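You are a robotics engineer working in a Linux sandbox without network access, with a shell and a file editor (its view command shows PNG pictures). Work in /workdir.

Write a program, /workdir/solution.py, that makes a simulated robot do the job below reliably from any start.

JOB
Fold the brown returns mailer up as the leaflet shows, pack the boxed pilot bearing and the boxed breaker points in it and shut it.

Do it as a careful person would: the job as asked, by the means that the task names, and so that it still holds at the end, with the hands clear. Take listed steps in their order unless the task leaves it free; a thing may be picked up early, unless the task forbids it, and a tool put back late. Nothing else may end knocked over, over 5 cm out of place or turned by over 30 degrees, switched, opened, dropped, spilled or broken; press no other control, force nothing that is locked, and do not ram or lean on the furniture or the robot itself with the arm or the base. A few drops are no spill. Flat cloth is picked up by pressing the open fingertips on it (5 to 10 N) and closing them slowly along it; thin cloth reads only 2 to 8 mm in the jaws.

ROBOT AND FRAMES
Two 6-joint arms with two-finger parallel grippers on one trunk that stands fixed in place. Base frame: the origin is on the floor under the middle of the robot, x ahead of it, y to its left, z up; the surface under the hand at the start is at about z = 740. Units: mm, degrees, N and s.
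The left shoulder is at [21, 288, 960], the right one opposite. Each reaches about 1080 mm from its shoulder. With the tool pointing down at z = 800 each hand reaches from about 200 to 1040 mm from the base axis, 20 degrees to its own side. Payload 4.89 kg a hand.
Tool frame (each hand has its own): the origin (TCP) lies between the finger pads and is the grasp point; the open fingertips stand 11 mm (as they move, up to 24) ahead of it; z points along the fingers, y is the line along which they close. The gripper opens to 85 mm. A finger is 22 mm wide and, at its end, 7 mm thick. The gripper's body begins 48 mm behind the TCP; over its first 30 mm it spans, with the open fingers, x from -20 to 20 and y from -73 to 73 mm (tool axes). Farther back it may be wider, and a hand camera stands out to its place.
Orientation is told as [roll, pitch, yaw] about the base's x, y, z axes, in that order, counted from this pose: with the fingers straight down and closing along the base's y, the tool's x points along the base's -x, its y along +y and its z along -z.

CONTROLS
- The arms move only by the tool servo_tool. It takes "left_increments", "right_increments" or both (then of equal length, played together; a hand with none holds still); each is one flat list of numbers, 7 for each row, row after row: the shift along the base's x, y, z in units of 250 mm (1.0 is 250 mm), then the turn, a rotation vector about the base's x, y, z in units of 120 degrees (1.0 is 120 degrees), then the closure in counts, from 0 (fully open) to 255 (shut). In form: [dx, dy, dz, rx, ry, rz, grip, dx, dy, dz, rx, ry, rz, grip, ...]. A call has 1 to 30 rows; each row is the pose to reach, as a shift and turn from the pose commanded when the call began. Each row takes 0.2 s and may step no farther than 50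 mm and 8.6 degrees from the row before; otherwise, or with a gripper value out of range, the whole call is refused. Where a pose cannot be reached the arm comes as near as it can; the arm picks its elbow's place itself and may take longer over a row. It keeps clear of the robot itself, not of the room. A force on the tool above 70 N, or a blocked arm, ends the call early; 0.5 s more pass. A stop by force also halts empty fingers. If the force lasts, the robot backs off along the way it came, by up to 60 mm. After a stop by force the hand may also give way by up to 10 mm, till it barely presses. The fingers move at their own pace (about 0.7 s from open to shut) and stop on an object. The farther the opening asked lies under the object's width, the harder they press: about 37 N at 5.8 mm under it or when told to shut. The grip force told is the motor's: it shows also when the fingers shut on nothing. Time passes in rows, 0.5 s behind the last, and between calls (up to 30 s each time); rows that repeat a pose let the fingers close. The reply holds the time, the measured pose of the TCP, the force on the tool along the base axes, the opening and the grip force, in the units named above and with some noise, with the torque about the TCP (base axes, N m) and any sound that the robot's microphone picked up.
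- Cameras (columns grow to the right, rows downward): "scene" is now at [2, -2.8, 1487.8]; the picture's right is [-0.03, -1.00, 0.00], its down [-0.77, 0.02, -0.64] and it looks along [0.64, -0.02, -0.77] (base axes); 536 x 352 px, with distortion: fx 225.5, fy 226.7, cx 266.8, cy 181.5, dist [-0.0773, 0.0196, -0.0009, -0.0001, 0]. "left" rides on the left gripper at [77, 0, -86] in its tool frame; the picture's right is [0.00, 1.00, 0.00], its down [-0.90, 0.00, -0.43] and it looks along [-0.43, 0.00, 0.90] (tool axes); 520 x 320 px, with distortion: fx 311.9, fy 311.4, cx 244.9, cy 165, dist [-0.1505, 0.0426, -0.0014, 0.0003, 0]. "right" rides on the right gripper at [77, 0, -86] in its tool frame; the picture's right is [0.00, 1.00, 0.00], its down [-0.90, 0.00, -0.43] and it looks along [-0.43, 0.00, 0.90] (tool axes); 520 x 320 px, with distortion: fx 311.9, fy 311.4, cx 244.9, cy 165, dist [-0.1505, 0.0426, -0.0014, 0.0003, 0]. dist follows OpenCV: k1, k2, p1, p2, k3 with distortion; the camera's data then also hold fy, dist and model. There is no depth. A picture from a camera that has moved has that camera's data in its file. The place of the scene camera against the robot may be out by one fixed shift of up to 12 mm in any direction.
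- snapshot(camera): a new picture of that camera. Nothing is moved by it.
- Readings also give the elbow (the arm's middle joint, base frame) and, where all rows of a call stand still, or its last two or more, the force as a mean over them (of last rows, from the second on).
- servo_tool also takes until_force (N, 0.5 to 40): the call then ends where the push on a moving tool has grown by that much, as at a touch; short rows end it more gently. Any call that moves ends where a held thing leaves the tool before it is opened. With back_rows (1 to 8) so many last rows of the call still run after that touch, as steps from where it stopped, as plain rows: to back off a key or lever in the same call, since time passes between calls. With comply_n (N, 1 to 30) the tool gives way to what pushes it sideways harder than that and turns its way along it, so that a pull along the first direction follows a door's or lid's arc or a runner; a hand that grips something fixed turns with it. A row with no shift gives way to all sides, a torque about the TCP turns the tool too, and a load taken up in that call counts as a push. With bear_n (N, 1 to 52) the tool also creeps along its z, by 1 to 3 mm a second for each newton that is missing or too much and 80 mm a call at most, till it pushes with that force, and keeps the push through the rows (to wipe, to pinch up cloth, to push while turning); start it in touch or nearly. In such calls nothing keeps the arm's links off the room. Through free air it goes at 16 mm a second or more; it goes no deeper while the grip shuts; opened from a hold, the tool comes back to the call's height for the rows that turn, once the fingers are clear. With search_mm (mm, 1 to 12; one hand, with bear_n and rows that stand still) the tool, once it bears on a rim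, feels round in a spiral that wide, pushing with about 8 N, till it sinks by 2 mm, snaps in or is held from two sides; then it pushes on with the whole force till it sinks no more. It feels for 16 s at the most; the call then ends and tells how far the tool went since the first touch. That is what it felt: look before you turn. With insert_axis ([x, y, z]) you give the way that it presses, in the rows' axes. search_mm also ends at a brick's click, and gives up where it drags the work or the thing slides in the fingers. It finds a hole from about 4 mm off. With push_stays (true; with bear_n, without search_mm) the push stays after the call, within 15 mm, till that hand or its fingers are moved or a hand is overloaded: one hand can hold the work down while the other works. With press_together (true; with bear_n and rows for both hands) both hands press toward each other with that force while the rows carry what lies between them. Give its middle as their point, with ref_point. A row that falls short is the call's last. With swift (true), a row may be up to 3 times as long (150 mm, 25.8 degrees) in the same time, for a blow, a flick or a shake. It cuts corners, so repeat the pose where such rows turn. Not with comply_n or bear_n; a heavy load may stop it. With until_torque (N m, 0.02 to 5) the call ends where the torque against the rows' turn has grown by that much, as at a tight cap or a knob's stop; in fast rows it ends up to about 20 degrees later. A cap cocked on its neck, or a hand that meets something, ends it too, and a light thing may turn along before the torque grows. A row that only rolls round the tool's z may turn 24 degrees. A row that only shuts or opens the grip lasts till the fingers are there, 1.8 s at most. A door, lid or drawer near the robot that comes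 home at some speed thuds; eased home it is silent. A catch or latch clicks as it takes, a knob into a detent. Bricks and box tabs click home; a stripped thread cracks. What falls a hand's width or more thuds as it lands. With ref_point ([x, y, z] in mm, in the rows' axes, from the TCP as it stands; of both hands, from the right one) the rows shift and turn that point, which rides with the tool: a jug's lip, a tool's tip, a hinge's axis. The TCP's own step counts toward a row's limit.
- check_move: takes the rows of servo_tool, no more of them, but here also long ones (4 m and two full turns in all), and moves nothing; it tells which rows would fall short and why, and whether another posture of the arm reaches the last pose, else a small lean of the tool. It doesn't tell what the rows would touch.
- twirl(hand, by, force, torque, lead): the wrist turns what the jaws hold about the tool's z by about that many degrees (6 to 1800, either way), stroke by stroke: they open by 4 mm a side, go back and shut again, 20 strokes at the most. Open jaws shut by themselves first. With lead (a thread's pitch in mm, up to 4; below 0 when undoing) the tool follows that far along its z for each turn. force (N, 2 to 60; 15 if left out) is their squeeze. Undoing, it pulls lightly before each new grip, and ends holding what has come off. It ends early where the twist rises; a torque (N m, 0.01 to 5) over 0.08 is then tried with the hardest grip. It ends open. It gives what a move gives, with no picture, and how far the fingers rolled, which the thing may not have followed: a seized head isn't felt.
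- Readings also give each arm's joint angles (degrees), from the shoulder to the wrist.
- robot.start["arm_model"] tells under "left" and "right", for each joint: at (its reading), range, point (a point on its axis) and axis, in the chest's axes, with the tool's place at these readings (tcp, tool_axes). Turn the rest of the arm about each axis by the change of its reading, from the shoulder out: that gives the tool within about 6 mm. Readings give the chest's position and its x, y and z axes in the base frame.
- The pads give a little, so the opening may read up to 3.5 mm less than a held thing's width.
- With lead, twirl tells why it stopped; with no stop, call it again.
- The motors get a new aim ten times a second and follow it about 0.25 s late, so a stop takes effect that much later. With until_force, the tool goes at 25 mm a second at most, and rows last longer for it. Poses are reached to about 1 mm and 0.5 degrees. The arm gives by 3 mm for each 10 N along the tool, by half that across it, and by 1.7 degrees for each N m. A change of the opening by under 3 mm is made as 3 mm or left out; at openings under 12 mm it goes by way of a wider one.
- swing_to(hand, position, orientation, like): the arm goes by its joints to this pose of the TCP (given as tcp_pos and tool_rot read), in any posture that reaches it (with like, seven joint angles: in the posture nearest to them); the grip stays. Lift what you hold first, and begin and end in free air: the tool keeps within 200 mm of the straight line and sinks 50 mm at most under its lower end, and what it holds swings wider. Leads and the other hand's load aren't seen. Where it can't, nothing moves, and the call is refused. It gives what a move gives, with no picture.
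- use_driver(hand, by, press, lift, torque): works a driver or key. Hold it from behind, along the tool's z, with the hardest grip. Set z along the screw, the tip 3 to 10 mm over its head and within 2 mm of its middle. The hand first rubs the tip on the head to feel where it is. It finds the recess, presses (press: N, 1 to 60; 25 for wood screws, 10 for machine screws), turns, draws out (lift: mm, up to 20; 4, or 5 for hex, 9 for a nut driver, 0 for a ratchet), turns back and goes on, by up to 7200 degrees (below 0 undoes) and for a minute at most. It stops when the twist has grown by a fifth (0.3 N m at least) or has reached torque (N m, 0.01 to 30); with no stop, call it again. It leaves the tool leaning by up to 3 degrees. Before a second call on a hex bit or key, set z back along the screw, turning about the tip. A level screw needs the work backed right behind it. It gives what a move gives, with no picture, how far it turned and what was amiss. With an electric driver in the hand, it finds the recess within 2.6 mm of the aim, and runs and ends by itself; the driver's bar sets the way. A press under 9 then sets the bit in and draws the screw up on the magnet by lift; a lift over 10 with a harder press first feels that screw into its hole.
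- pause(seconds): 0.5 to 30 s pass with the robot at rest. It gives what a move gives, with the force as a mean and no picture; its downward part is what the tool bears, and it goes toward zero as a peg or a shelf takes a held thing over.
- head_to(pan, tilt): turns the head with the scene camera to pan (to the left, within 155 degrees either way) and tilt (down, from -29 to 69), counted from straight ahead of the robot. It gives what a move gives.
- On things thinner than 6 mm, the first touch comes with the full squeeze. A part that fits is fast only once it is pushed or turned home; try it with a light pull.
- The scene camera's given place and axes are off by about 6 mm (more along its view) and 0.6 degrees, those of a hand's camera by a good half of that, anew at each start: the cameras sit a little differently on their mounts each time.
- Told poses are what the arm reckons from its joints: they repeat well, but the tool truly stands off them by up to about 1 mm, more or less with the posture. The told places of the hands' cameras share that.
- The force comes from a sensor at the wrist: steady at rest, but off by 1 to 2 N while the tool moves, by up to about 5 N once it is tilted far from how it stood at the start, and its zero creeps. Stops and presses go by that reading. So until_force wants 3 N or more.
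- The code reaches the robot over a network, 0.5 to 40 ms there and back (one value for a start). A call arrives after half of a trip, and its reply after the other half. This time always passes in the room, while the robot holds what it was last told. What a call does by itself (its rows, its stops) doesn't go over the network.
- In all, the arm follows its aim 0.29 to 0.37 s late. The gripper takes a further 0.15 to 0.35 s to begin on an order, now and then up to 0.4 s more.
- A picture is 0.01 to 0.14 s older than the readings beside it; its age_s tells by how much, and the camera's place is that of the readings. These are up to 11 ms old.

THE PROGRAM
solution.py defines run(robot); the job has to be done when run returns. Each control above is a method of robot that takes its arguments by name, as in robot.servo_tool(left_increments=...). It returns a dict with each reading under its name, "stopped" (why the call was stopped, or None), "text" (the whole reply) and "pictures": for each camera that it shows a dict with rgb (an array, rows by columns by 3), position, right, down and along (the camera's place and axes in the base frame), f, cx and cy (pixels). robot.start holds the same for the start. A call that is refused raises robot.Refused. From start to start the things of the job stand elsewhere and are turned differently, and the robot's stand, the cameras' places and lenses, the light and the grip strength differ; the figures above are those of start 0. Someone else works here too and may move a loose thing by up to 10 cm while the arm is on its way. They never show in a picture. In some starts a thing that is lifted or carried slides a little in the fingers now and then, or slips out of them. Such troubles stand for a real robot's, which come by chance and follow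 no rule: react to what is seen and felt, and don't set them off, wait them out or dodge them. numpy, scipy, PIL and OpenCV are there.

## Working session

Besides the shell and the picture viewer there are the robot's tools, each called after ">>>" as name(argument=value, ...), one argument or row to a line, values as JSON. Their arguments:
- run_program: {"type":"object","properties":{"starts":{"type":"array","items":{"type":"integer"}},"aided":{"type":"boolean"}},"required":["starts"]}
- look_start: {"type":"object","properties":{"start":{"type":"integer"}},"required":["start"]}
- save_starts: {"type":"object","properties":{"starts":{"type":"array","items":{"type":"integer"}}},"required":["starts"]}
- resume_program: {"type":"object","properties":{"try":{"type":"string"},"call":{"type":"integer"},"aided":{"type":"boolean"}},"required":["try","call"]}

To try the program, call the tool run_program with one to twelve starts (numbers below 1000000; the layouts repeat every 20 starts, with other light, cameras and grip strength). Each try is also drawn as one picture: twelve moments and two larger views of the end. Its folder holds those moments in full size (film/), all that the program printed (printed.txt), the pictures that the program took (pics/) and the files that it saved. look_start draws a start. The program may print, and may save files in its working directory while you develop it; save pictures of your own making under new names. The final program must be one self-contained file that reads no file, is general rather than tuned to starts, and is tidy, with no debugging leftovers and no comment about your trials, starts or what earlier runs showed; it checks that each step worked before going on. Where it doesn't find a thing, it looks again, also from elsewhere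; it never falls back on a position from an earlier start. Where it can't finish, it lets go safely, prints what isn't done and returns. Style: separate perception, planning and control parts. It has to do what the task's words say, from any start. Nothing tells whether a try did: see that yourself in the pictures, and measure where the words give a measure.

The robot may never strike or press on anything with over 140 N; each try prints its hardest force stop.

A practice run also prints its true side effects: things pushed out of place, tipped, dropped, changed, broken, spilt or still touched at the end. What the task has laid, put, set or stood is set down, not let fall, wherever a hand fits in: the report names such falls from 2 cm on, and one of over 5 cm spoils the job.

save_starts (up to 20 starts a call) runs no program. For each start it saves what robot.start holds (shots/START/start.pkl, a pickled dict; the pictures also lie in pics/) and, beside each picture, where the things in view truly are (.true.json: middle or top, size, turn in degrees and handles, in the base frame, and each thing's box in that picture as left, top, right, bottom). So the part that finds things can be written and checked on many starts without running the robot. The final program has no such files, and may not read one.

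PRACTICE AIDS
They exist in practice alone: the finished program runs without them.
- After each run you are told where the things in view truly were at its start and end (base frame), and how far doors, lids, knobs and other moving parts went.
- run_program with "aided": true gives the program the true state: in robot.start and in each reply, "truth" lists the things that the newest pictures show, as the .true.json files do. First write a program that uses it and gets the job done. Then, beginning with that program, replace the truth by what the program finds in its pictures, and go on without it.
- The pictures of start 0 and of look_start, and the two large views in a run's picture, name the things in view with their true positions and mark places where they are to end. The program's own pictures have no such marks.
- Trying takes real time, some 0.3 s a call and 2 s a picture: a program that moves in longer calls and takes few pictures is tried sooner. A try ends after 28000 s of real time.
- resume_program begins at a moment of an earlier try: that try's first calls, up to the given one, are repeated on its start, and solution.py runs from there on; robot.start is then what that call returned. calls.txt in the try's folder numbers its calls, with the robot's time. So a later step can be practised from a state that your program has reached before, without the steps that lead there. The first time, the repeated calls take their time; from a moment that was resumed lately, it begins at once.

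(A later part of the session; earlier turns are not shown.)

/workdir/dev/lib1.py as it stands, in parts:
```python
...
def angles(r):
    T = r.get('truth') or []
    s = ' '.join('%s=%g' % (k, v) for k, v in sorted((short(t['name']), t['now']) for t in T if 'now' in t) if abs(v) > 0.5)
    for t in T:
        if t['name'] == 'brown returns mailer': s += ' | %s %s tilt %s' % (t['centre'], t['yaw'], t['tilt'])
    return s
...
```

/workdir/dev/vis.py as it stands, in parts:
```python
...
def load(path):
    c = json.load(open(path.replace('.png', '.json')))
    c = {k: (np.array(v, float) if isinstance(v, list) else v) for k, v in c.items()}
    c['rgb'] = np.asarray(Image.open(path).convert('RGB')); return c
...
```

View /workdir/pics/all_top.png

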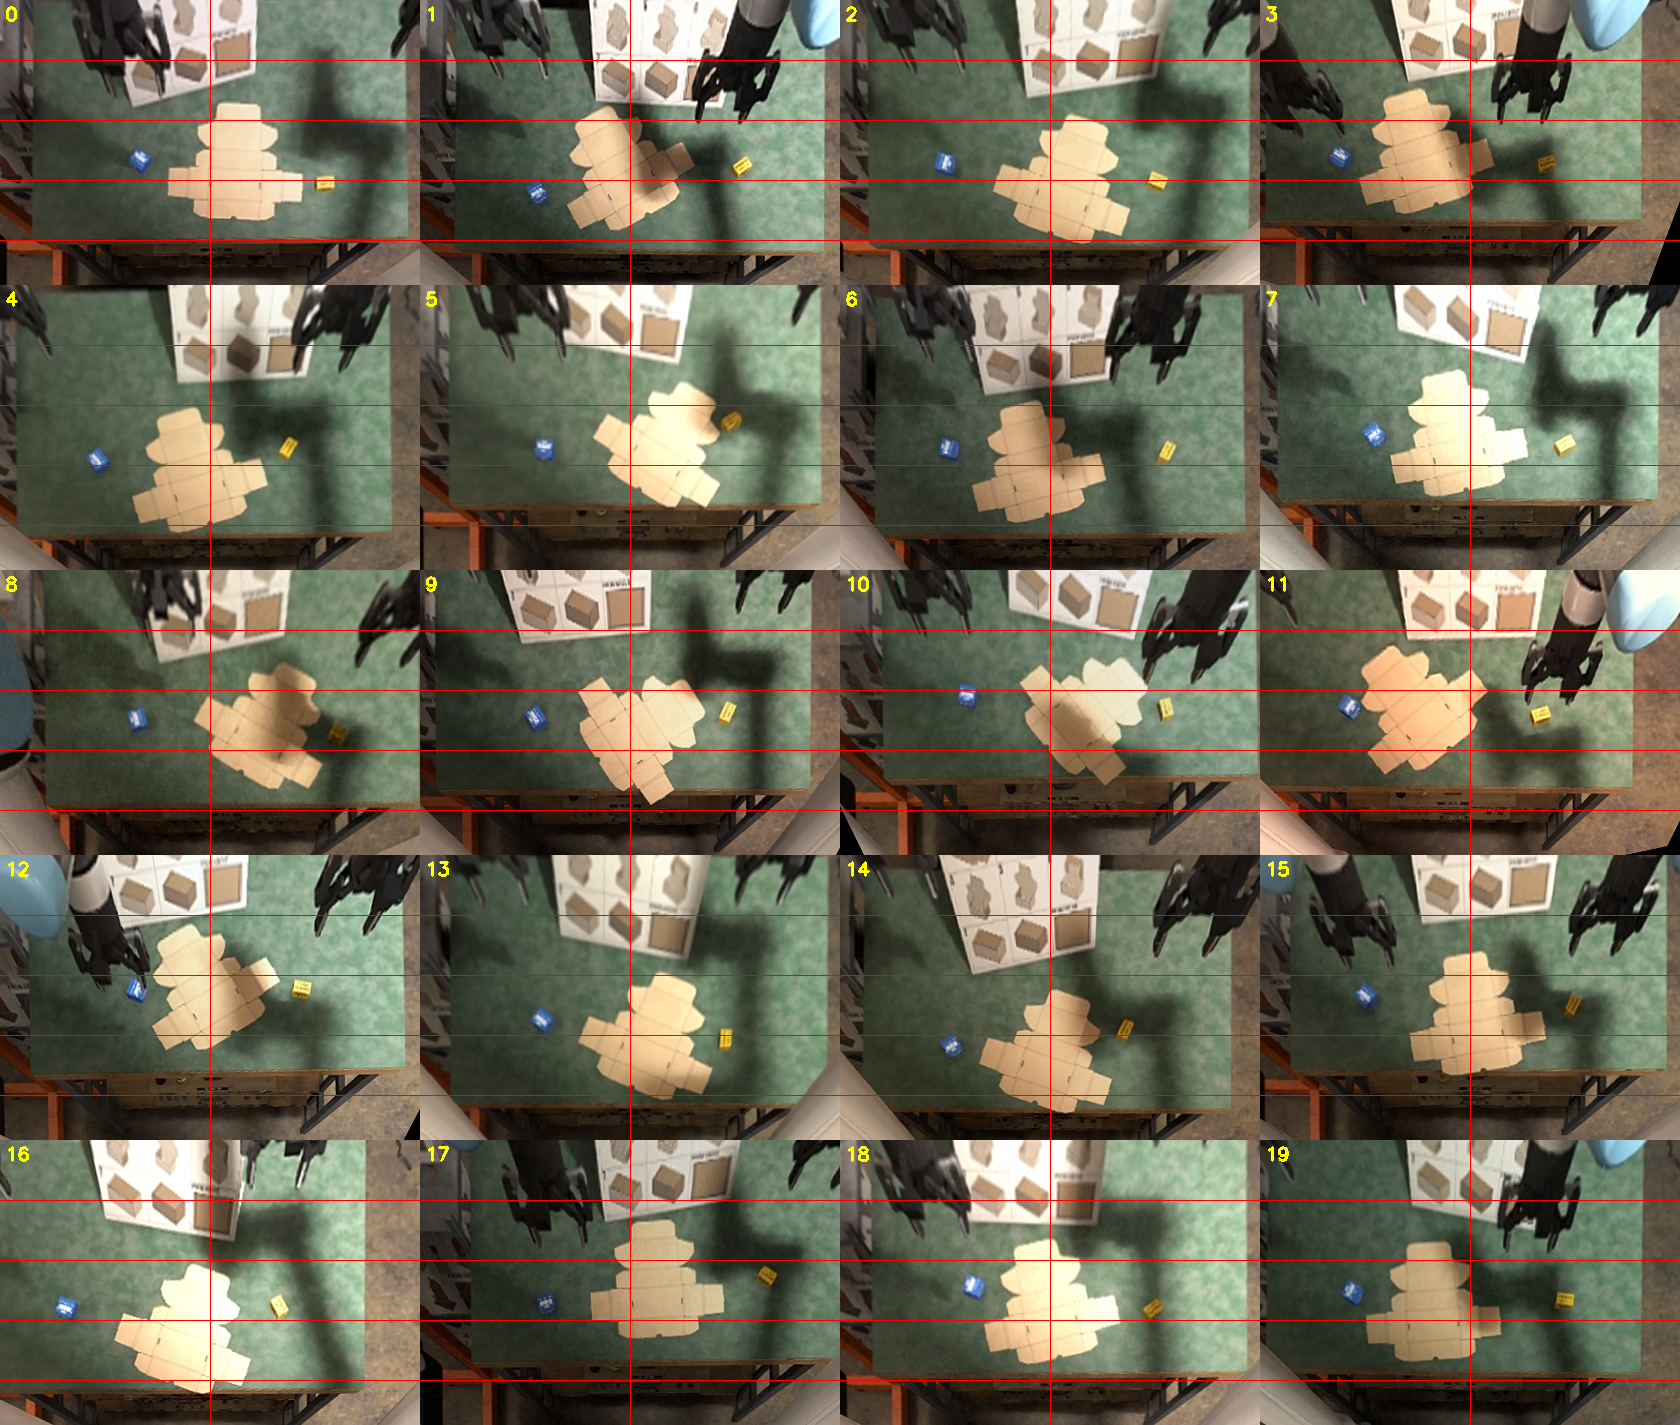

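```bash
mkdir -p /workdir/src && cd /workdir && cat > src/a_geom.py <<'E'
"""Folds the returns mailer, packs the two boxed parts into it and shuts it."""
from dataclasses import dataclass, field, replace

import cv2
import numpy as np
from scipy import ndimage
from scipy.optimize import least_squares
from scipy.spatial.transform import Rotation

# ======================================================================================
# Geometry (mm and degrees)
# ======================================================================================


def vec(*values):
    return np.array(values, float)


EX, EY, EZ = vec(1, 0, 0), vec(0, 1, 0), vec(0, 0, 1)
TOOL_DOWN = np.diag([-1.0, 1.0, -1.0])
SIDES = {"left": 1, "right": -1}
OTHER = {"left": "right", "right": "left"}


def unit(v):
    return v / np.linalg.norm(v)


def sind(angle):
    return np.sin(np.radians(angle))


def cosd(angle):
    return np.cos(np.radians(angle))


def wrap(angle, period=360.0):
    return (angle + period / 2) % period - period / 2


def turn(axis, angle):
    return Rotation.from_rotvec(unit(np.asarray(axis, float)) * np.radians(angle)).as_matrix()


def ramp(value, start, end):
    """0 up to `start`, 1 from `end` on, linear between."""
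    return float(np.clip((value - start) / (end - start), 0.0, 1.0))


def sweep(start, end, step):
    """Values from just after `start` up to `end`, at most `step` apart."""
    count = max(1, int(np.ceil(abs(end - start) / step)))
    return np.linspace(start, end, count + 1)[1:]


@dataclass(frozen=True)
class Frame:
    """A place and a set of axes (the columns of `axes`) in the base frame."""

    origin: np.ndarray
    axes: np.ndarray

    @staticmethod
    def flat(x, y, z, yaw):
        return Frame(vec(x, y, z), turn(EZ, yaw))

    @property
    def yaw(self):
        return float(np.degrees(np.arctan2(self.axes[1, 0], self.axes[0, 0])))

    def at(self, *point):
        return self.origin + self.axes @ vec(*point)

    def place(self, points):
        return self.origin + np.asarray(points, float) @ self.axes.T

    def local(self, points):
        return (np.asarray(points, float) - self.origin) @ self.axes

    def child(self, origin, axes):
        return Frame(self.place(origin), self.axes @ axes)


@dataclass(frozen=True)
class Pose:
    """A tool pose with the opening of the jaws."""

    position: np.ndarray
    axes: np.ndarray
    opening: float

    def moved(self, shift):
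        return replace(self, position=self.position + shift)

    def backed(self, distance):
        return self.moved(-distance * self.axes[:, 2])

    def opened(self, opening):
        return replace(self, opening=opening)


def tool_axes(pointing, camera_side):
    """Tool axes with the fingers along `pointing` and the camera toward `camera_side`."""
    z = unit(pointing)
    x = unit(camera_side - z * (camera_side @ z))
    return np.column_stack([x, np.cross(z, x), z])


def tip_length(opening):
    """How far the fingertips stand ahead of the TCP: the fingers swing on links."""
    return float(np.sqrt(57.5**2 - (opening / 2 - 5.7) ** 2) - 33.1)


def tip_pose(point, axes, opening, x=0.0, y=0.0):
    """The pose that puts the spot (x, y) of the fingertips' plane at `point`."""
    return Pose(point - axes @ vec(x, y, tip_length(opening)), axes, opening)


# --------------------------------------------------------------------------------------
# The mailer as a tree of hinged panels.  Mailer frame: origin on the table under the
# middle of the floor, X toward the lid, Y to the left.  Panel frame: origin on its
# crease, x from the crease to the free edge, z out of the face that ends up inside.
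# --------------------------------------------------------------------------------------

CARD = 3.0
HALF_DEPTH = 51.5
HALF_WIDTH = 88.3
WALL = 63.0
WALL_HALF = 84.9
WALL_TOP = 6.8
INNER_WALL = 60.0
EAR = 45.0
LID = 99.1
LID_HALF = 77.0
WING = 52.5
TUCK = 56.7


@dataclass(frozen=True)
class Panel:
    parent: str
    hinge: tuple
    heading: float
    outline: np.ndarray


def both_halves(half):
    """The outline whose half at y >= 0 is given, from the crease outward."""
    half = np.array(half, float)
    return np.vstack([half * [1, -1], half[::-1]])


def rounded(centre, radius, start, end, count=5):
    return [(centre[0] + radius * cosd(a), centre[1] + radius * sind(a)) for a in np.linspace(start, end, count)]


def build_panels():
    def flipped(points, sign):
        points = np.array(points, float) * [1, -sign]
        return points if sign < 0 else points[::-1]

    ear = [(0, 1.8), (41, 1.8), (EAR, 5.8), (EAR, 45), (21, 59), (0, 60.5)]
    wing = [(0, 1.8), (8, 2.8), (17, 6.3), (26, 12.3), (35, 20.3), (44, 31.3), (52, 43.3), (WING, 72.3), (0, 90.8)]
    notch = rounded((WALL, 0), 10, 90, 170)
    tuck = [(0, 72)] + rounded((TUCK - 20, 52), 20, 90, 0)
    panels = {
        "floor": Panel("", (0, 0), 0, both_halves([(-HALF_DEPTH, HALF_WIDTH), (HALF_DEPTH, HALF_WIDTH)])),
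        "front": Panel("floor", (-HALF_DEPTH, 0), 180, both_halves([(0, WALL_HALF), (WALL, WALL_HALF)] + notch)),
        "back": Panel("floor", (HALF_DEPTH, 0), 0, both_halves([(0, WALL_HALF), (WALL, WALL_HALF)])),
        "lid": Panel("back", (WALL, 0), 0, both_halves([(0, LID_HALF), (LID, LID_HALF)])),
        "tuck": Panel("lid", (LID, 0), 0, both_halves(tuck)),
    }
    for side, s in SIDES.items():
        panels[side + " front ear"] = Panel("front", (0, -s * WALL_HALF), -s * 90, flipped(ear, -s))
        panels[side + " back ear"] = Panel("back", (0, s * WALL_HALF), s * 90, flipped(ear, s))
        panels[side + " wing"] = Panel("lid", (0, s * LID_HALF), s * 90, flipped(wing, s))
        panels[side + " outer"] = Panel(
            "floor", (0, s * HALF_WIDTH), s * 90, both_halves([(0, HALF_DEPTH), (WALL, HALF_DEPTH)])
        )
        panels[side + " top"] = Panel(side + " outer", (WALL, 0), 0, both_halves([(0, 47.5), (WALL_TOP, 47.5)]))
        panels[side + " inner"] = Panel(side + " top", (WALL_TOP, 0), 0, both_halves([(0, 47.3), (INNER_WALL, 44.5)]))
    return panels


PANELS = build_panels()


@dataclass(frozen=True)
class Mailer:
    """Where the mailer lies and how far each crease is folded."""

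    frame: Frame
    angles: dict = field(default_factory=dict)

    def angle(self, name):
        return self.angles.get(name, 0.0)

    def folded(self, changes):
        return Mailer(self.frame, {**self.angles, **changes})

    def panel(self, name):
        part = PANELS[name]
        if not part.parent:
            return self.frame.child(vec(0, 0, CARD / 2), np.eye(3))
        c, s = cosd(part.heading), sind(part.heading)
        ca, sa = cosd(self.angle(name)), sind(self.angle(name))
        axes = np.array([[c * ca, -s, -c * sa], [s * ca, c, -s * sa], [sa, 0.0, ca]])
        return self.panel(part.parent).child(vec(*part.hinge, 0), axes)


def rest_angle(folded_to):
    """Where a crease comes to rest after it has been folded so far."""
    return max(0.0, 0.6 * (folded_to - 15.0))
E
cat > dev/model.py <<'E'
"""offline kinematics + clearance + drawing"""
import sys, pickle; sys.path.insert(0, '/workdir/src')
from a_geom import *
from scipy.spatial import cKDTree
from PIL import Image
S0 = pickle.load(open('/workdir/shots/0/start.pkl', 'rb')); AM = S0['arm_model']; CH = vec(0, 0, 960)
IDX = [0, 1, 3, 4, 5, 6]
def fk(h, q, full=False):
    m = AM[h]; R = np.eye(3); t = np.zeros(3); ax = []; pt = []
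    for k, i in enumerate(IDX):
        a = R @ vec(*m['axis'][i]); p = R @ vec(*m['point'][i]) + t; ax.append(a); pt.append(p + CH)
        Q = turn(a, q[k] - m['at'][i]); R = Q @ R; t = Q @ (t - p) + p
    P = R @ vec(*m['tcp']) + t + CH; A = R @ np.array(m['tool_axes']).T
    return (P, A, ax, pt) if full else (P, A)
def q0(h): return np.array(AM[h]['at'])[IDX]
def ik(h, P, A, q):
    q = q.copy()
    for it in range(60):
        p, a, ax, pt = fk(h, q, True)
        e = np.r_[P - p, 200 * Rotation.from_matrix(A @ a.T).as_rotvec()]
        if np.linalg.norm(e) < 0.3: break
        J = np.array([np.r_[np.cross(x, p - o), 200 * x] for x, o in zip(ax, pt)]).T
        d = np.degrees(np.linalg.solve(J.T @ J + 30 * np.eye(6), J.T @ e)); q += d * min(1, 15 / np.abs(d).max())
    return q, np.linalg.norm(e)
def margin(h, q):
    r = np.array(AM[h]['range'])[IDX]; return np.minimum(q - r[:, 0], r[:, 1] - q).min()
def box_pts(x, y, z, d=4):
    g = [np.linspace(a, b, max(2, int(np.ceil((b - a) / d)) + 1)) for a, b in (x, y, z)]
    P = np.stack(np.meshgrid(*g), -1).reshape(-1, 3)
    on = sum(np.isclose(P[:, i], a) | np.isclose(P[:, i], b) for i, (a, b) in enumerate((x, y, z))) > 0
    return P[on]
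def link(p, q, r, hw, d=4):
    p, q = vec(*p), vec(*q); u = unit(q - p); n = vec(-u[1], u[0]); L = np.linalg.norm(q - p)
    o = [p + u * t + n * s * r for t in np.arange(0, L, d) for s in (-1, 1)] + [c + r * vec(cosd(a), sind(a)) for c in (p, q) for a in range(0, 360, 45)]
    return np.array([(x, a, b) for a, b in o for x in np.linspace(-hw, hw, 5)])
def cyl(r, z0, z1, d=8):
    return np.array([(r * cosd(a), r * sind(a), z) for z in np.arange(z0, z1 + 1, d) for a in range(0, 360, 15)])
_G = {}
def gripper(w):
    w = round(w)
    if w in _G: return _G[w]
    sn = (w / 2 - 5.7) / 57.5; a = np.degrees(np.arcsin(sn)); J = vec(13.2 + 57.5 * sn, -77.6 + 57.5 * cosd(a)); q = 40 - a
    C2 = J + (18, -6.5); C1 = vec(30.6, -83.6) + 31.8 * vec(cosd(q - 7.4), sind(q - 7.4))
    pad = box_pts((-11, 11), (w / 2, w / 2 + 7), (J[1] + 7, J[1] + 44.5), 3)
    lk = np.vstack([link((13.2, -77.6), J, 6, 19), link(J, C2, 6, 13.5), link(C1, C2, 6, 13), link(J + (4, 8), J + (1, 36), 2.5, 8), link(J + (5, 8), C2, 4, 13)])
    mir = lambda P: np.vstack([P, P * [1, -1, 1]])
    body = np.vstack([box_pts((-20, 20), (-20, 20), (-80, -63), 6), box_pts((-30, 30), (-36, 36), (-105, -80), 8), cyl(38, -175, -105)])
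    Rc = turn(EY, -25.5); cam = np.vstack([box_pts((-13, 13), (-15, 15), (-26, 0), 5) @ Rc.T + (76, 0, -90), link((0, -125), (0, -112), 3, 1) + (50, 0, 0)])
    _G[w] = {'pad': mir(pad), 'link': mir(lk), 'body': body, 'cam': cam}
    return _G[w]
def capsule(a, b, r, d=14):
    u = unit(b - a); v = unit(np.cross(u, vec(.3, .5, .8))); n = np.cross(u, v)
    return np.array([a + u * t + r * (v * cosd(k) + n * sind(k)) for t in np.linspace(0, np.linalg.norm(b - a), int(np.linalg.norm(b - a) / d) + 2) for k in range(0, 360, 30)])
def arm_pts(h, q):
    P, A, ax, pt = fk(h, q, True); z = A[:, 2]
    w3 = P - z * 242; w2 = w3 - ax[4] * ((w3 - pt[4]) @ ax[4])
    lat = w2 - pt[3]; e = pt[2]
    return np.vstack([capsule(P - z * 150, w3 - z * 58, 40), capsule(w3, w2 + unit(w2 - w3) * 58, 40), capsule(w2, pt[3] - unit(lat) * 45, 40), capsule(pt[3], e, 45), capsule(e + ax[2] * 0, pt[1] + (e - pt[1]) * 0.1, 60, 30)])
def hand_pts(pose): return {k: pose.position + v @ pose.axes.T for k, v in gripper(pose.opening).items()}
def panel_dist(m, name, P):
    L = m.panel(name).local(P); O = PANELS[name].outline; a = O; b = np.roll(O, -1, 0); e = b - a
    d = L[:, None, :2] - a; t = np.clip((d * e).sum(-1) / np.maximum((e * e).sum(-1), 1e-9), 0, 1)
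    dist = np.linalg.norm(d - t[..., None] * e, axis=-1).min(1)
    y = L[:, 1:2]; x = L[:, 0:1]
    cross = ((a[:, 1] > y) != (b[:, 1] > y)) & (x < a[:, 0] + (y - a[:, 1]) * e[:, 0] / np.where(e[:, 1] == 0, 1e-9, e[:, 1]))
    dist[cross.sum(1) % 2 == 1] = 0
    return np.hypot(dist, np.maximum(np.abs(L[:, 2]) - 1.5, 0))
class Checker:
    def __init__(s): s.q = {h: q0(h) for h in SIDES}; s.pose = {h: Pose(*fk(h, q0(h)), 85) for h in SIDES}
    def move(s, h, pose):
        a = s.pose[h]; rv = Rotation.from_matrix(pose.axes @ a.axes.T).as_rotvec(); n = int(np.degrees(np.linalg.norm(rv)) / 15) + 1
        for k in range(1, n + 1):
            s.q[h], err = ik(h, a.position + (pose.position - a.position) * k / n, Rotation.from_rotvec(rv * k / n).as_matrix() @ a.axes, s.q[h])
        s.pose[h] = pose; return err
    def check(s, tag, m, poses, limit=8, quiet=False):
        out = []; pts = {}
        for h, pose in poses.items():
            err = s.move(h, pose); G = hand_pts(pose); G['arm'] = arm_pts(h, s.q[h]); pts[h] = np.vstack(list(G.values()))
            t = '%s q=%s' % (h[0], s.q[h].round().astype(int).tolist()) + (' IKERR %.0f' % err if err > 1 else '') + (' LIMIT %.0f' % margin(h, s.q[h]) if margin(h, s.q[h]) < 8 else '')
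            for k, P in G.items():
                zt = P[:, 2].min() - m.frame.origin[2]
                if zt < (25 if k in ('cam', 'arm', 'body') else limit): t += ' %s/table=%.0f' % (k, zt)
                P = P[np.linalg.norm(P - m.frame.origin, axis=1) < 330]
                if len(P):
                    for name in PANELS:
                        d = panel_dist(m, name, P).min()
                        if d < limit: t += ' %s/%s=%.0f' % (k, name.replace('left ', 'L').replace('right ', 'R').replace(' ', ''), d)
            out.append(t)
        if len(pts) == 2:
            d = cKDTree(pts['left']).query(pts['right'])[0].min()
            if d < 60: out.append('HANDS %.0f' % d)
        if not quiet: print(tag, ' | '.join(out))
        s.pts = pts; s.m = m
    def draw(s, views=((0, 90), (0, 0), (90, 0), (35, 30)), scale=0.9, size=420):
        ims = []
        for az, el in views:
            f = turn(EZ, az) @ vec(cosd(el), 0, -sind(el)); r = turn(EZ, az) @ -EY; d = np.cross(f, r); c = s.m.frame.at(0, 0, 90)
            pr = lambda P: np.c_[(P - c) @ r, (P - c) @ d] * scale + size / 2
            im = np.full((size, size, 3), 255, np.uint8)
            for h, P in s.pts.items():
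                for u, v in pr(P).astype(int):
                    if 0 <= u < size and 0 <= v < size: im[v, u] = (0, 0, 200) if h == 'left' else (0, 130, 0)
            for name, part in PANELS.items():
                cv2.polylines(im, [pr(s.m.panel(name).place(np.c_[part.outline, np.zeros(len(part.outline))])).astype(np.int32)], True, (220, 60, 0), 1)
            ims.append(im)
        return np.hstack(ims)
def save(ims, name): Image.fromarray(np.vstack(ims)).save('/workdir/pics/' + name)
E
cat > src/c_plan.py <<'E'
from a_geom import *  # dev
# ======================================================================================
# Planning: tool paths from the mailer's geometry
# ======================================================================================

SHUT = 0.0


def grip_pose(panel, point, slant, opening, camera_side):
    """Jaws astride a panel with the fingertips at `point` of it (once they are shut).

    The fingers come from the panel's free edge, slanted toward its +y by `slant`;
    the camera lies on the side of the panel's y that `camera_side` (+1 or -1) gives.
    """
    outward = panel.axes @ vec(cosd(slant), sind(slant), 0)
    across = panel.axes @ vec(-sind(slant), cosd(slant), 0)
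    axes = tool_axes(-outward, camera_side * across)
    return tip_pose(panel.at(*point, 0), axes, SHUT).opened(opening)


def scoop_pose(mailer, name, point, angle, lean, opening, camera_side):
    """The far fingertip's inner edge under `point` of a flap that is raised by `angle`."""
    flat = mailer.folded({name: 0.0}).panel(name)
    raised = mailer.folded({name: angle}).panel(name)
    outward, along, up = flat.axes.T
    axes = tool_axes(-up * cosd(lean) - outward * sind(lean), camera_side * along)
    far = np.sign(axes[:, 1] @ outward) * opening / 2
    return tip_pose(raised.at(*point, -CARD / 2 + 0.6), axes, opening, y=far)


def pin_pose(mailer, point, lean_to, lean, height=0.0):
    """Open fingers pressing on the flat card, the hand leaning toward `lean_to`."""
    away = mailer.frame.axes @ unit(lean_to)
    pointing = -EZ * cosd(lean) - away * sind(lean)
    camera = away if away[0] < 0 else -away
    axes = tool_axes(pointing, camera)
    low_edge = -11 * np.sign(axes[2, 0])
    return tip_pose(mailer.frame.at(*point, CARD + height), axes, 85.0, x=low_edge)


def front_grip(mailer, hand, angle, opening=SHUT, slant=25.0):
    s = SIDES[hand]
    return grip_pose(mailer.folded({"front": angle}).panel("front"), (36, -s * 32), -s * slant, opening, -s)


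def back_ear_grip(mailer, hand, wall, ear, opening=SHUT):
    s = SIDES[hand]
    panel = mailer.folded({"back": wall, hand + " back ear": ear}).panel(hand + " back ear")
    return grip_pose(panel, (17, -s * 30), -s * 42, opening, s)
E
cat > dev/c1.py <<'E'
from model import *
from c_plan import *
ims = []
m = Mailer(Frame.flat(560, 0, 740, 0)); C = Checker()
pin = pin_pose(m, (-5, 15), EX, 25)
for a, lean, w in ((0, 5, 45), (20, 12, 45), (40, 25, 30), (57, 35, 25)):
    C.check('scoop %d' % a, m.folded({'front': a}), {'left': pin, 'right': scoop_pose(m, 'front', (59, 32), a, lean, w, 1)})
ims.append(C.draw())
for a in (55, 90, 140): C.check('front %d' % a, m.folded({'front': a}), {'right': front_grip(m, 'right', a)})
ims.append(C.draw())
m = m.folded({'front': 90}); hold = front_grip(m, 'right', 90)
for a, lean, w in ((0, 5, 45), (20, 12, 45), (40, 25, 30), (57, 35, 25)):
    C.check('ear %d' % a, m.folded({'left back ear': a}), {'right': hold, 'left': scoop_pose(m, 'left back ear', (41, -28), a, lean, w, 1)})
for wall, ear, w in ((0, 57, 25), (0, 57, 0), (30, 40, 0), (60, 15, 0), (90, 0, 0)):
    C.check('back %d' % wall, m.folded({'left back ear': ear, 'back': wall}), {'right': hold, 'left': back_ear_grip(m, 'left', wall, ear, w)})
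    if w: ims.append(C.draw())
for wall in (120, 140): C.check('back %d' % wall, m.folded({'back': wall, 'front': 78}), {'left': back_ear_grip(m, 'left', wall, 0)})
ims.append(C.draw())
save(ims, 'c1.png')
E
cd dev && time python3 c1.py
```

```text
scoop 0 l q=[24, 46, 82, 105, 80, 22] pad/table=3 pad/floor=0 link/floor=7 | r q=[31, 31, 116, 151, 93, -59] pad/table=-0 pad/floor=8 pad/front=0 link/table=6 link/front=5 | HANDS 9
scoop 20 l q=[24, 46, 82, 105, 80, 22] pad/table=3 pad/floor=0 link/floor=7 | r q=[32, 28, 119, 157, 96, -58] pad/front=0 link/front=5 | HANDS 17
scoop 40 l q=[24, 46, 82, 105, 80, 22] pad/table=3 pad/floor=0 link/floor=7 | r q=[36, 28, 124, 173, 104, -57] pad/front=0 link/front=6 | HANDS 21
scoop 57 l q=[24, 46, 82, 105, 80, 22] pad/table=3 pad/floor=0 link/floor=7 | r q=[38, 30, 127, 186, 111, -57] pad/front=0 link/front=7 | HANDS 23
front 55 r q=[24, 38, 136, 216, 80, -70] pad/front=0 link/front=2
front 90 r q=[17, 28, 120, 155, 66, -72] pad/front=0 link/front=2
front 140 r q=[12, 50, 78, 83, 56, -81] pad/front=0 link/front=2
ear 0 r q=[17, 28, 120, 155, 66, -72] pad/front=0 link/front=2 | l q=[15, 39, 98, 138, 85, 15] pad/table=-0 pad/back=2 pad/Lbackear=0 link/table=6 link/Lbackear=5
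ear 20 r q=[17, 28, 120, 155, 66, -72] pad/front=0 link/front=2 | l q=[12, 37, 100, 140, 78, 13] pad/Lbackear=0 link/Lbackear=5
ear 40 r q=[17, 28, 120, 155, 66, -72] pad/front=0 link/front=2 | l q=[7, 35, 104, 143, 65, 8] pad/Lbackear=0 link/Lbackear=6
ear 57 r q=[17, 28, 120, 155, 66, -72] pad/front=0 link/front=2 | l q=[3, 36, 106, 145, 55, 4] pad/Lbackear=0 link/Lbackear=7
back 0 r q=[17, 28, 120, 155, 66, -72] pad/front=0 link/front=2 | l q=[6, 59, 60, 74, 62, -19] pad/table=-1 link/table=3
back 0 r q=[17, 28, 120, 155, 66, -72] pad/front=0 link/front=2 | l q=[6, 59, 60, 74, 62, -19] pad/table=6 pad/Lbackear=0 link/Lbackear=4
back 30 r q=[17, 28, 120, 155, 66, -72] pad/front=0 link/front=2 | l q=[3, 43, 90, 110, 54, -35] pad/Lbackear=0 link/Lbackear=4
back 60 r q=[17, 28, 120, 155, 66, -72] pad/front=0 link/front=2 | l q=[-1, 40, 103, 128, 44, -69] pad/Lbackear=0 link/Lbackear=4
back 90 r q=[17, 28, 120, 155, 66, -72] pad/front=0 link/front=2 | l q=[-1, 38, 114, 150, 42, -92] pad/Lbackear=0 link/Lbackear=4
back 120 l q=[-2, 45, 127, 200, 41, -92] pad/Lbackear=0 link/Lbackear=4
back 140 l q=[-2, 57, 128, 234, 40, -92] pad/Lbackear=0 pad/Louter=7 link/table=5 link/Lbackear=4 link/Louter=7 link/Ltop=5 link/Linner=2 body/table=24 cam/table=14 arm/table=-10
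real	0m3.023s
user	0m2.632s
sys	0m0.254s
```

View /workdir/pics/c1.png

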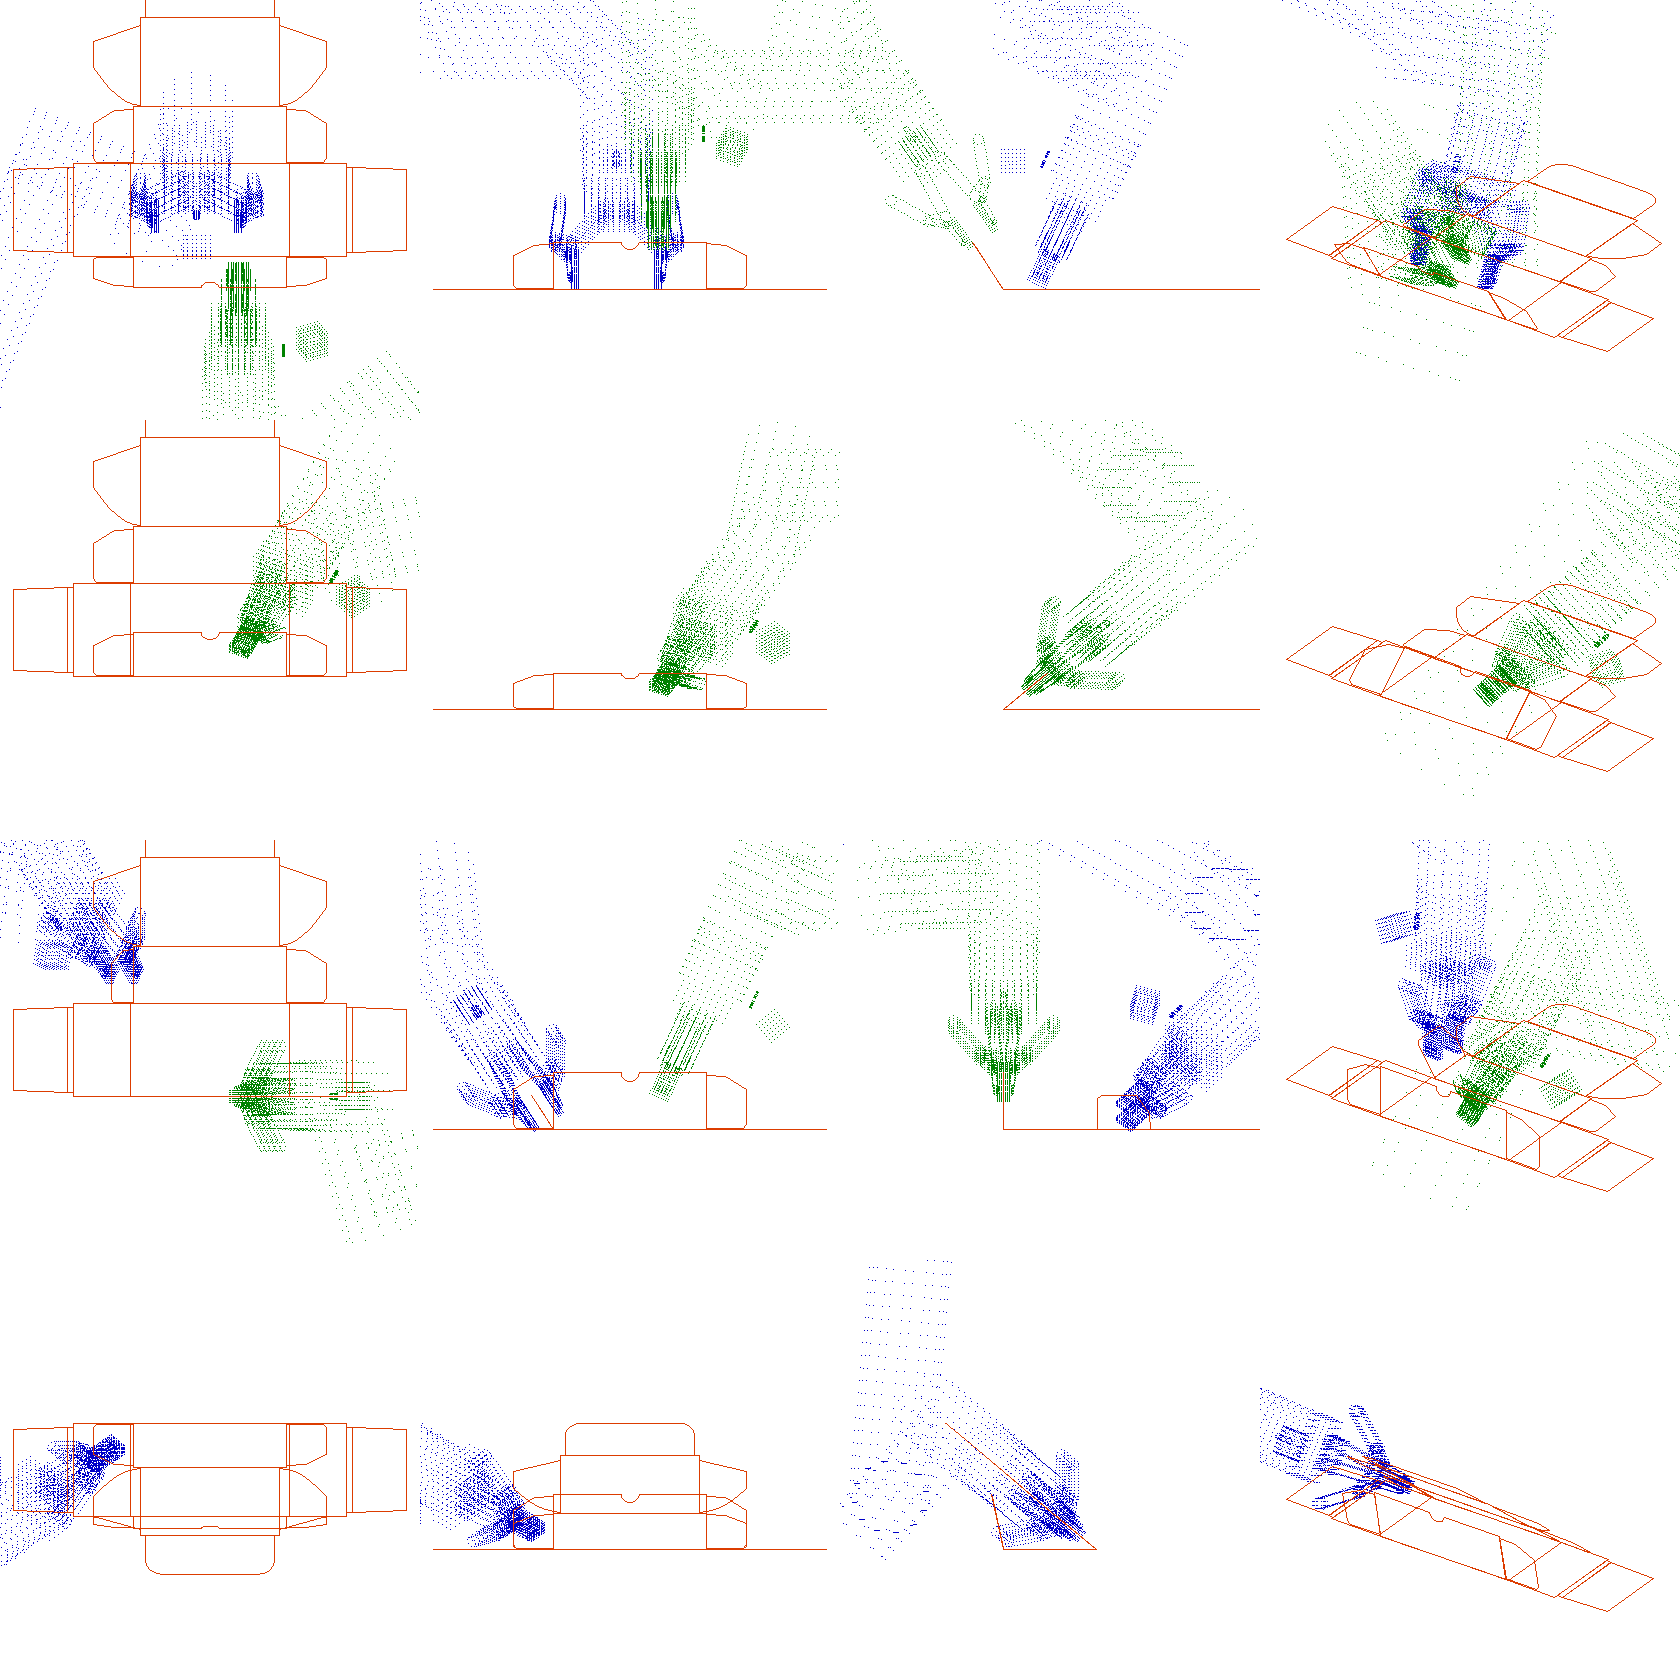

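```bash
cd /workdir; ls src dev; cat > dev/c2.py <<'E'
from model import *
from c_plan import *
for x in (500,600):
  for slant,pt in ((50,(20,30)),(55,(22,30)),(60,(24,30)),(55,(24,34))):
    m = Mailer(Frame.flat(x, 0, 740, 0)); C = Checker(); s=1
    print(x,slant,pt)
    for wall,ear,w in ((0,60,20),(60,15,0),(100,0,0),(130,0,0),(138,0,0)):
        mm=m.folded({'back':wall,'left back ear':ear,'front':78})
        C.check('  back %d'%wall, mm, {'left': grip_pose(mm.panel('left back ear'),(pt[0],-pt[1]),-slant,w,s)}, quiet=wall in (60,100))
E
cd dev; python3 c2.py | sed 's/pad.Lbackear=0//; s/link.Lbackear=.//'
```

```text
dev:
c1.py
e1.py
lib0.py
lib1.py
model.py
vis.py

src:
a_geom.py
c_plan.py
500 50 (20, 30)
  back 0 l q=[8, 57, 65, 70, 65, -19] pad/table=3 link/table=7
  back 130 l q=[2, 48, 139, 228, 51, -88]  
  back 138 l q=[2, 55, 139, 243, 51, -88]   arm/table=12
500 55 (22, 30)
  back 0 l q=[9, 61, 58, 62, 66, -20] pad/table=4
  back 130 l q=[4, 46, 139, 228, 58, -86]   link/Lwing=7
  back 138 l q=[5, 53, 139, 243, 59, -86]  link/Lfrontear=8  link/Lwing=7 arm/table=21
500 60 (24, 30)
  back 0 l q=[9, 65, 51, 54, 67, -22] pad/table=5
  back 130 l q=[8, 44, 139, 227, 65, -84]  link/Lfrontear=7  link/Lwing=3 body/Lwing=6
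  back 138 l q=[8, 52, 140, 242, 66, -84]  link/Lfrontear=4  link/Lwing=3 body/Lwing=6
500 55 (24, 34)
  back 0 l q=[9, 61, 57, 61, 66, -20] pad/table=6
  back 130 l q=[4, 46, 140, 228, 58, -86]   link/Lwing=6
  back 138 l q=[5, 53, 140, 243, 58, -86]   link/Lwing=6 arm/table=23
600 50 (20, 30)
  back 0 l q=[7, 73, 31, 52, 65, -19] pad/table=3 link/table=7
  back 130 l q=[1, 48, 124, 213, 51, -89]  
  back 138 l q=[1, 53, 125, 227, 51, -89]   arm/table=13
600 55 (22, 30)
  back 0 l q=[8, 82, 14, 39, 67, -21] pad/table=4
  back 130 l q=[3, 47, 125, 213, 57, -87]   link/Lwing=7
  back 138 l q=[4, 52, 126, 227, 58, -87]  link/Lfrontear=8  link/Lwing=7 arm/table=21
600 60 (24, 30)
  back 0 l q=[8, 83, 14, 36, 68, -22] IKERR 14 pad/table=5
  back 130 l q=[6, 45, 125, 213, 64, -85]  link/Lfrontear=7  link/Lwing=3 body/Lwing=6
  back 138 l q=[6, 51, 126, 227, 65, -85]  link/Lfrontear=4  link/Lwing=3 body/Lwing=6
600 55 (24, 34)
  back 0 l q=[8, 84, 9, 36, 67, -21] LIMIT 7 pad/table=6
  back 130 l q=[3, 46, 126, 213, 57, -87]   link/Lwing=6
  back 138 l q=[3, 51, 126, 227, 58, -87]   link/Lwing=6 arm/table=24
```

```bash
cd /workdir; cat > src/d_control.py <<'E'
from a_geom import *  # dev
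# ======================================================================================
# Control: the two hands
# ======================================================================================


class Trouble(Exception):
    """A step did not go as planned."""


def blend(a, b, share):
    rotation = Rotation.from_matrix(b.axes @ a.axes.T).as_rotvec()
    return Pose(
        a.position + (b.position - a.position) * share,
        Rotation.from_rotvec(rotation * share).as_matrix() @ a.axes,
        a.opening + (b.opening - a.opening) * share,
    )


def turn_between(a, b):
    return float(np.degrees(Rotation.from_matrix(b.axes @ a.axes.T).magnitude()))


class Hands:
    """Plays tool paths and keeps track of the poses that were last commanded."""

    ROWS_PER_CALL = 30

    def __init__(self, robot):
        self.robot = robot
        self.reading = robot.start
        self.pose = {hand: self.measured(hand) for hand in SIDES}

    def measured(self, hand):
        axes = Rotation.from_euler("xyz", self.reading[hand + "_tool_rot"], degrees=True).as_matrix() @ TOOL_DOWN
        return Pose(vec(*self.reading[hand + "_tcp_pos"]), axes, min(85.0, self.width(hand)))

    def width(self, hand):
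        return float(self.reading[hand + "_grip_width"])

    def force(self, hand):
        return vec(*self.reading[hand + "_wrist_force"])

    def torque(self, hand):
        return vec(*self.reading[hand + "_torque"])

    def adopt_measured(self, hand):
        self.pose[hand] = self.measured(hand).opened(self.pose[hand].opening)

    def move(self, paths, step=45.0, twist=8.0, settle=0, **options):
        """Take each hand through its poses, in step with the other; True if no stop ended it."""
        rows = self._rows(paths, step, twist)
        rows += rows[-1:] * settle
        for first in range(0, len(rows), self.ROWS_PER_CALL):
            if not self._play(rows[first : first + self.ROWS_PER_CALL], options):
                return False
        return True

    def _rows(self, paths, step, twist):
        rows, last = [], {hand: self.pose[hand] for hand in paths}
        for index in range(max(len(path) for path in paths.values())):
            goal = {hand: path[min(index, len(path) - 1)] for hand, path in paths.items()}
            need = max(
                max(np.linalg.norm(goal[h].position - last[h].position) / step, turn_between(last[h], goal[h]) / twist)
                for h in paths
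            )
            count = max(1, int(np.ceil(need)))
            rows += [{h: blend(last[h], goal[h], (k + 1) / count) for h in paths} for k in range(count)]
            last = goal
        return rows

    def _play(self, rows, options):
        increments = {hand + "_increments": self._increments(hand, [row[hand] for row in rows]) for hand in rows[0]}
        self.reading = self.robot.servo_tool(**increments, **options)
        self.pose.update(rows[-1])
        stopped = self.reading["stopped"]
        astray = [h for h in rows[0] if np.linalg.norm(self.measured(h).position - self.pose[h].position) > 15]
        if stopped or astray or "short" in self.reading["text"]: log("  !!", stopped, astray, self.reading["text"].split("\n")[:3], [l for l in self.reading["text"].split("\n") if "short" in l])  # dev
        for hand in SIDES if stopped else astray:
            self.adopt_measured(hand)
        if (stopped and "until_force" not in options) or (astray and not stopped):
            raise Trouble(f"a move was cut short ({stopped or 'pose not reached'})")
        return not stopped

    def _increments(self, hand, poses):
        start, numbers = self.pose[hand], []
        for pose in poses:
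            rotation = Rotation.from_matrix(pose.axes @ start.axes.T).as_rotvec(degrees=True)
            closure = int(round(np.clip(255 * (1 - pose.opening / 85.0), 0, 255)))
            numbers += [*map(float, (pose.position - start.position) / 250), *map(float, rotation / 120), closure]
        return numbers

    def go(self, hand, *poses, **options):
        return self.move({hand: list(poses)}, **options)

    def jaws(self, opening, *hands):
        self.move({hand: [self.pose[hand].opened(opening)] for hand in hands}, settle=1)

    def touch(self, hand, shift, force=4.0):
        """Shift the hand until it meets something; True if it did."""
        return not self.go(hand, self.pose[hand].moved(shift), step=3.0, until_force=force)
E
cat > src/c_plan.py <<'E'
from a_geom import *  # dev
# ======================================================================================
# Planning: tool paths from the mailer's geometry
# ======================================================================================

SHUT = 0.0
PAD_HALF = 11.0


def grip_pose(panel, point, slant, opening, camera_side):
    """Jaws astride a panel with the fingertips at `point` of it (once they are shut).

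    The fingers come from the panel's free edge, slanted toward its +y by `slant`;
    the camera lies on the side of the panel's y that `camera_side` (+1 or -1) gives.
    """
    outward = panel.axes @ vec(cosd(slant), sind(slant), 0)
    across = panel.axes @ vec(-sind(slant), cosd(slant), 0)
    axes = tool_axes(-outward, camera_side * across)
    return tip_pose(panel.at(*point, 0), axes, SHUT).opened(opening)


def edge_pose(mailer, name, point, angle, lean):
    """The side of the shut fingertips against the edge of a flap that is raised by `angle`."""
    outward, _, up = mailer.folded({name: 0.0}).panel(name).axes.T
    axes = tool_axes(-up * cosd(lean) - outward * sind(lean), outward)
    return tip_pose(mailer.folded({name: angle}).panel(name).at(*point, -CARD / 2), axes, SHUT, x=-PAD_HALF)


def edge_lift(mailer, name, length, along, top, bite=4.5):
    """Paths that raise a flat flap by friction on its edge: approach, lift and release."""

    def pose(radius, angle):
        return edge_pose(mailer, name, (radius, along), angle, min(angle, 30.0))

    beside = pose(length + 7, 0)
    approach = [beside.moved(40 * EZ), beside.moved(6 * EZ)]
    sink = [beside.moved(-0.5 * EZ), pose(length + 2, 0).moved(-0.5 * EZ), pose(length - bite, 0).moved(-0.3 * EZ)]
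    lift = [pose(length - bite, angle) for angle in sweep(0, top, 6)]
    rest = rest_angle(top)
    release = [pose(length - bite * 0.7, (top + rest) / 2), pose(length + 2, rest + 5), pose(length + 18, rest + 5)]
    return approach, sink + lift + release


def pin_pose(mailer, point, lean_to, lean):
    """Open fingers on the flat card, the hand leaning toward `lean_to`."""
    away = mailer.frame.axes @ unit(lean_to)
    axes = tool_axes(-EZ * cosd(lean) - away * sind(lean), -away)
    return tip_pose(mailer.frame.at(*point, CARD), axes, 85.0, x=-PAD_HALF)


def front_grip(mailer, hand, angle, opening=SHUT, slant=25.0):
    s = SIDES[hand]
    return grip_pose(mailer.folded({"front": angle}).panel("front"), (36, -s * 32), -s * slant, opening, -s)


def back_ear_grip(mailer, hand, wall, ear, opening=SHUT):
    s = SIDES[hand]
    panel = mailer.folded({"back": wall, hand + " back ear": ear}).panel(hand + " back ear")
    return grip_pose(panel, (22, -s * 32), -s * 52, opening, s)
E
cat > dev/devlib.py <<'E'
def log(*a):
    with open('log.txt', 'a') as f: print(*a, file=f)
TN = {'inner wall': 'inner', 'wall top': 'top', 'outer wall': 'outer', 'lid wing': 'wing', 'front wall': 'front', 'back wall': 'back', 'tuck flap': 'tuck', 'brown returns mailer ': ''}
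TRUE = {}
def absorb(r):
    for t in r.get('truth') or []:
        n = t['name']
        if 'now' in t:
            for a, b in TN.items(): n = n.replace(a, b)
            TRUE[n] = t['now']
        elif 'centre' in t: TRUE['@' + n] = t
    return {n for n in []}
def true_mailer(H):
    absorb(H.reading); t = TRUE['@brown returns mailer']
    return Mailer(Frame.flat(t['centre'][0], t['centre'][1], 740, t['yaw'] + 90), {k: v for k, v in TRUE.items() if k[0] != '@'})
def sh(n): return n.replace('left ', 'L').replace('right ', 'R').replace('front ear', 'fe').replace('back ear', 'be')
def st(H, tag, r=None):
    r = r or H.reading; old = dict(TRUE); TRUE.clear(); absorb(r); now = dict(TRUE); TRUE.update({**old, **now})
    t = now.get('@brown returns mailer'); L = H.reading
    a = ' '.join('%s=%.0f' % (sh(k), v) for k, v in sorted(now.items()) if k[0] != '@' and abs(v) > 1)
    snd = [l for l in L['text'].split('\n') if any(w in l.lower() for w in ('sound', 'click', 'heard', 'thud'))]
    log('%-14s t=%.0f' % (tag, L['time_s']), *['%s F%s w%.1f' % (h[0], np.round(L[h + '_wrist_force']).astype(int).tolist(), L[h + '_grip_width']) for h in ('left', 'right')], a, '|', t and (np.array(t['centre']).astype(int).tolist(), t['yaw'] + 90, t['tilt']), snd or '')
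def snap(H, cam='scene'):
    r = H.robot.snapshot(camera=cam); absorb(r); return r
E
cat > dev/build.py <<'E'
import sys, glob, re
# usage: build.py EXPERIMENT.py | build.py final | build.py dev
mode = sys.argv[1]; out = []
parts = sorted(glob.glob('/workdir/src/*.py'))
for f in parts:
    t = ''.join(l for l in open(f) if not re.match(r'from [a-z]_\w+ import', l))
    if mode == 'final': t = ''.join(l for l in t.splitlines(True) if not l.rstrip().endswith('# dev'))
    out.append(t.strip('\n') + '\n')
if mode != 'final':
    out.append(open('/workdir/dev/devlib.py').read())
    if mode != 'dev': out.append(open(mode).read())
open('/workdir/solution.py', 'w').write('\n\n'.join(out))
compile(open('/workdir/solution.py').read(), 'solution.py', 'exec')
E
cat > dev/e2.py <<'E'
def run(robot):
    H = Hands(robot); m = true_mailer(H)
    pin = pin_pose(m, (-5, 10), EX, 25)
    app, lift = edge_lift(m, 'front', WALL, 32, 88)
    H.move({'left': [pin.moved(120 * EZ), pin.moved(8 * EZ)], 'right': [app[0].moved(80 * EZ), app[0]]})
    H.touch('left', -16 * EZ); st(H, 'touch'); log(H.pose['left'].position - pin.position); log(H.reading['text'])
    H.move({'left': [H.pose['left'].moved(-11 * EZ)], 'right': [app[1]]}, step=12); st(H, 'press')
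    H.go('right', *lift[:-3], step=7); st(H, 'lifted')
    H.go('right', *lift[-3:], step=10); st(H, 'released')
    g = front_grip(m, 'right', 48, 34)
    away = Pose(vec(560, 330, 950), TOOL_DOWN, 85)
    H.move({'left': [pin.moved(60 * EZ + 30 * EX), away], 'right': [H.pose['right'].backed(30), g.backed(50)]}); st(H, 'pre')
    H.go('right', g, step=12); H.jaws(SHUT, 'right'); st(H, 'grip')
    H.go('right', *[front_grip(m, 'right', a) for a in sweep(48, 90, 7)]); st(H, 'up')
    m = Mailer(Frame.flat(520, -50, 740, 0))
    H.go('right', front_grip(m, 'right', 90), step=12, twist=4); st(H, 'carried')
    H.go('right', *[front_grip(m, 'right', a) for a in sweep(90, 140, 6)], settle=1); st(H, 'over')
    H.go('right', *[front_grip(m, 'right', a) for a in sweep(140, 90, 7)]); st(H, 'hold')
    m = m.folded({'front': 90})
    app, lift = edge_lift(m, 'left back ear', EAR, -25, 75)
    H.go('left', app[0].moved(60 * EZ), app[0]); H.go('left', app[1], step=12); st(H, 'beside')
    H.go('left', *lift[:-3], step=7); st(H, 'lifted')
    H.go('left', *lift[-3:], step=10); st(H, 'released')
    g = back_ear_grip(m, 'left', 0, 52, 40)
    H.go('left', H.pose['left'].backed(30), g.backed(50)); st(H, 'pre')
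    H.go('left', g.backed(15), back_ear_grip(m, 'left', 0, 56, 26).backed(6), back_ear_grip(m, 'left', 0, 60, 10), step=8); H.jaws(SHUT, 'left'); st(H, 'grip')
    H.go('left', *[back_ear_grip(m, 'left', a, 60 * (1 - ramp(a, 10, 90))) for a in sweep(0, 96, 6)]); st(H, 'wall up')
    H.go('right', front_grip(m, 'right', 80)); H.jaws(30, 'right'); H.go('right', H.pose['right'].backed(60), Pose(vec(480, -380, 930), H.pose['right'].axes, 30)); st(H, 'let go')
    H.go('left', *[back_ear_grip(m, 'left', a, 0) for a in sweep(96, 138, 5)], settle=1); st(H, 'over')
    snap(H)
    H.go('left', *[back_ear_grip(m, 'left', a, 25 * ramp(a, 100, 74)) for a in sweep(138, 74, 6)]); st(H, 'back')
    H.jaws(30, 'left'); H.go('left', H.pose['left'].backed(60)); st(H, 'free'); st(H, 'free', snap(H))
E
python3 dev/build.py dev/e2.py
```

```text
(no output)
```

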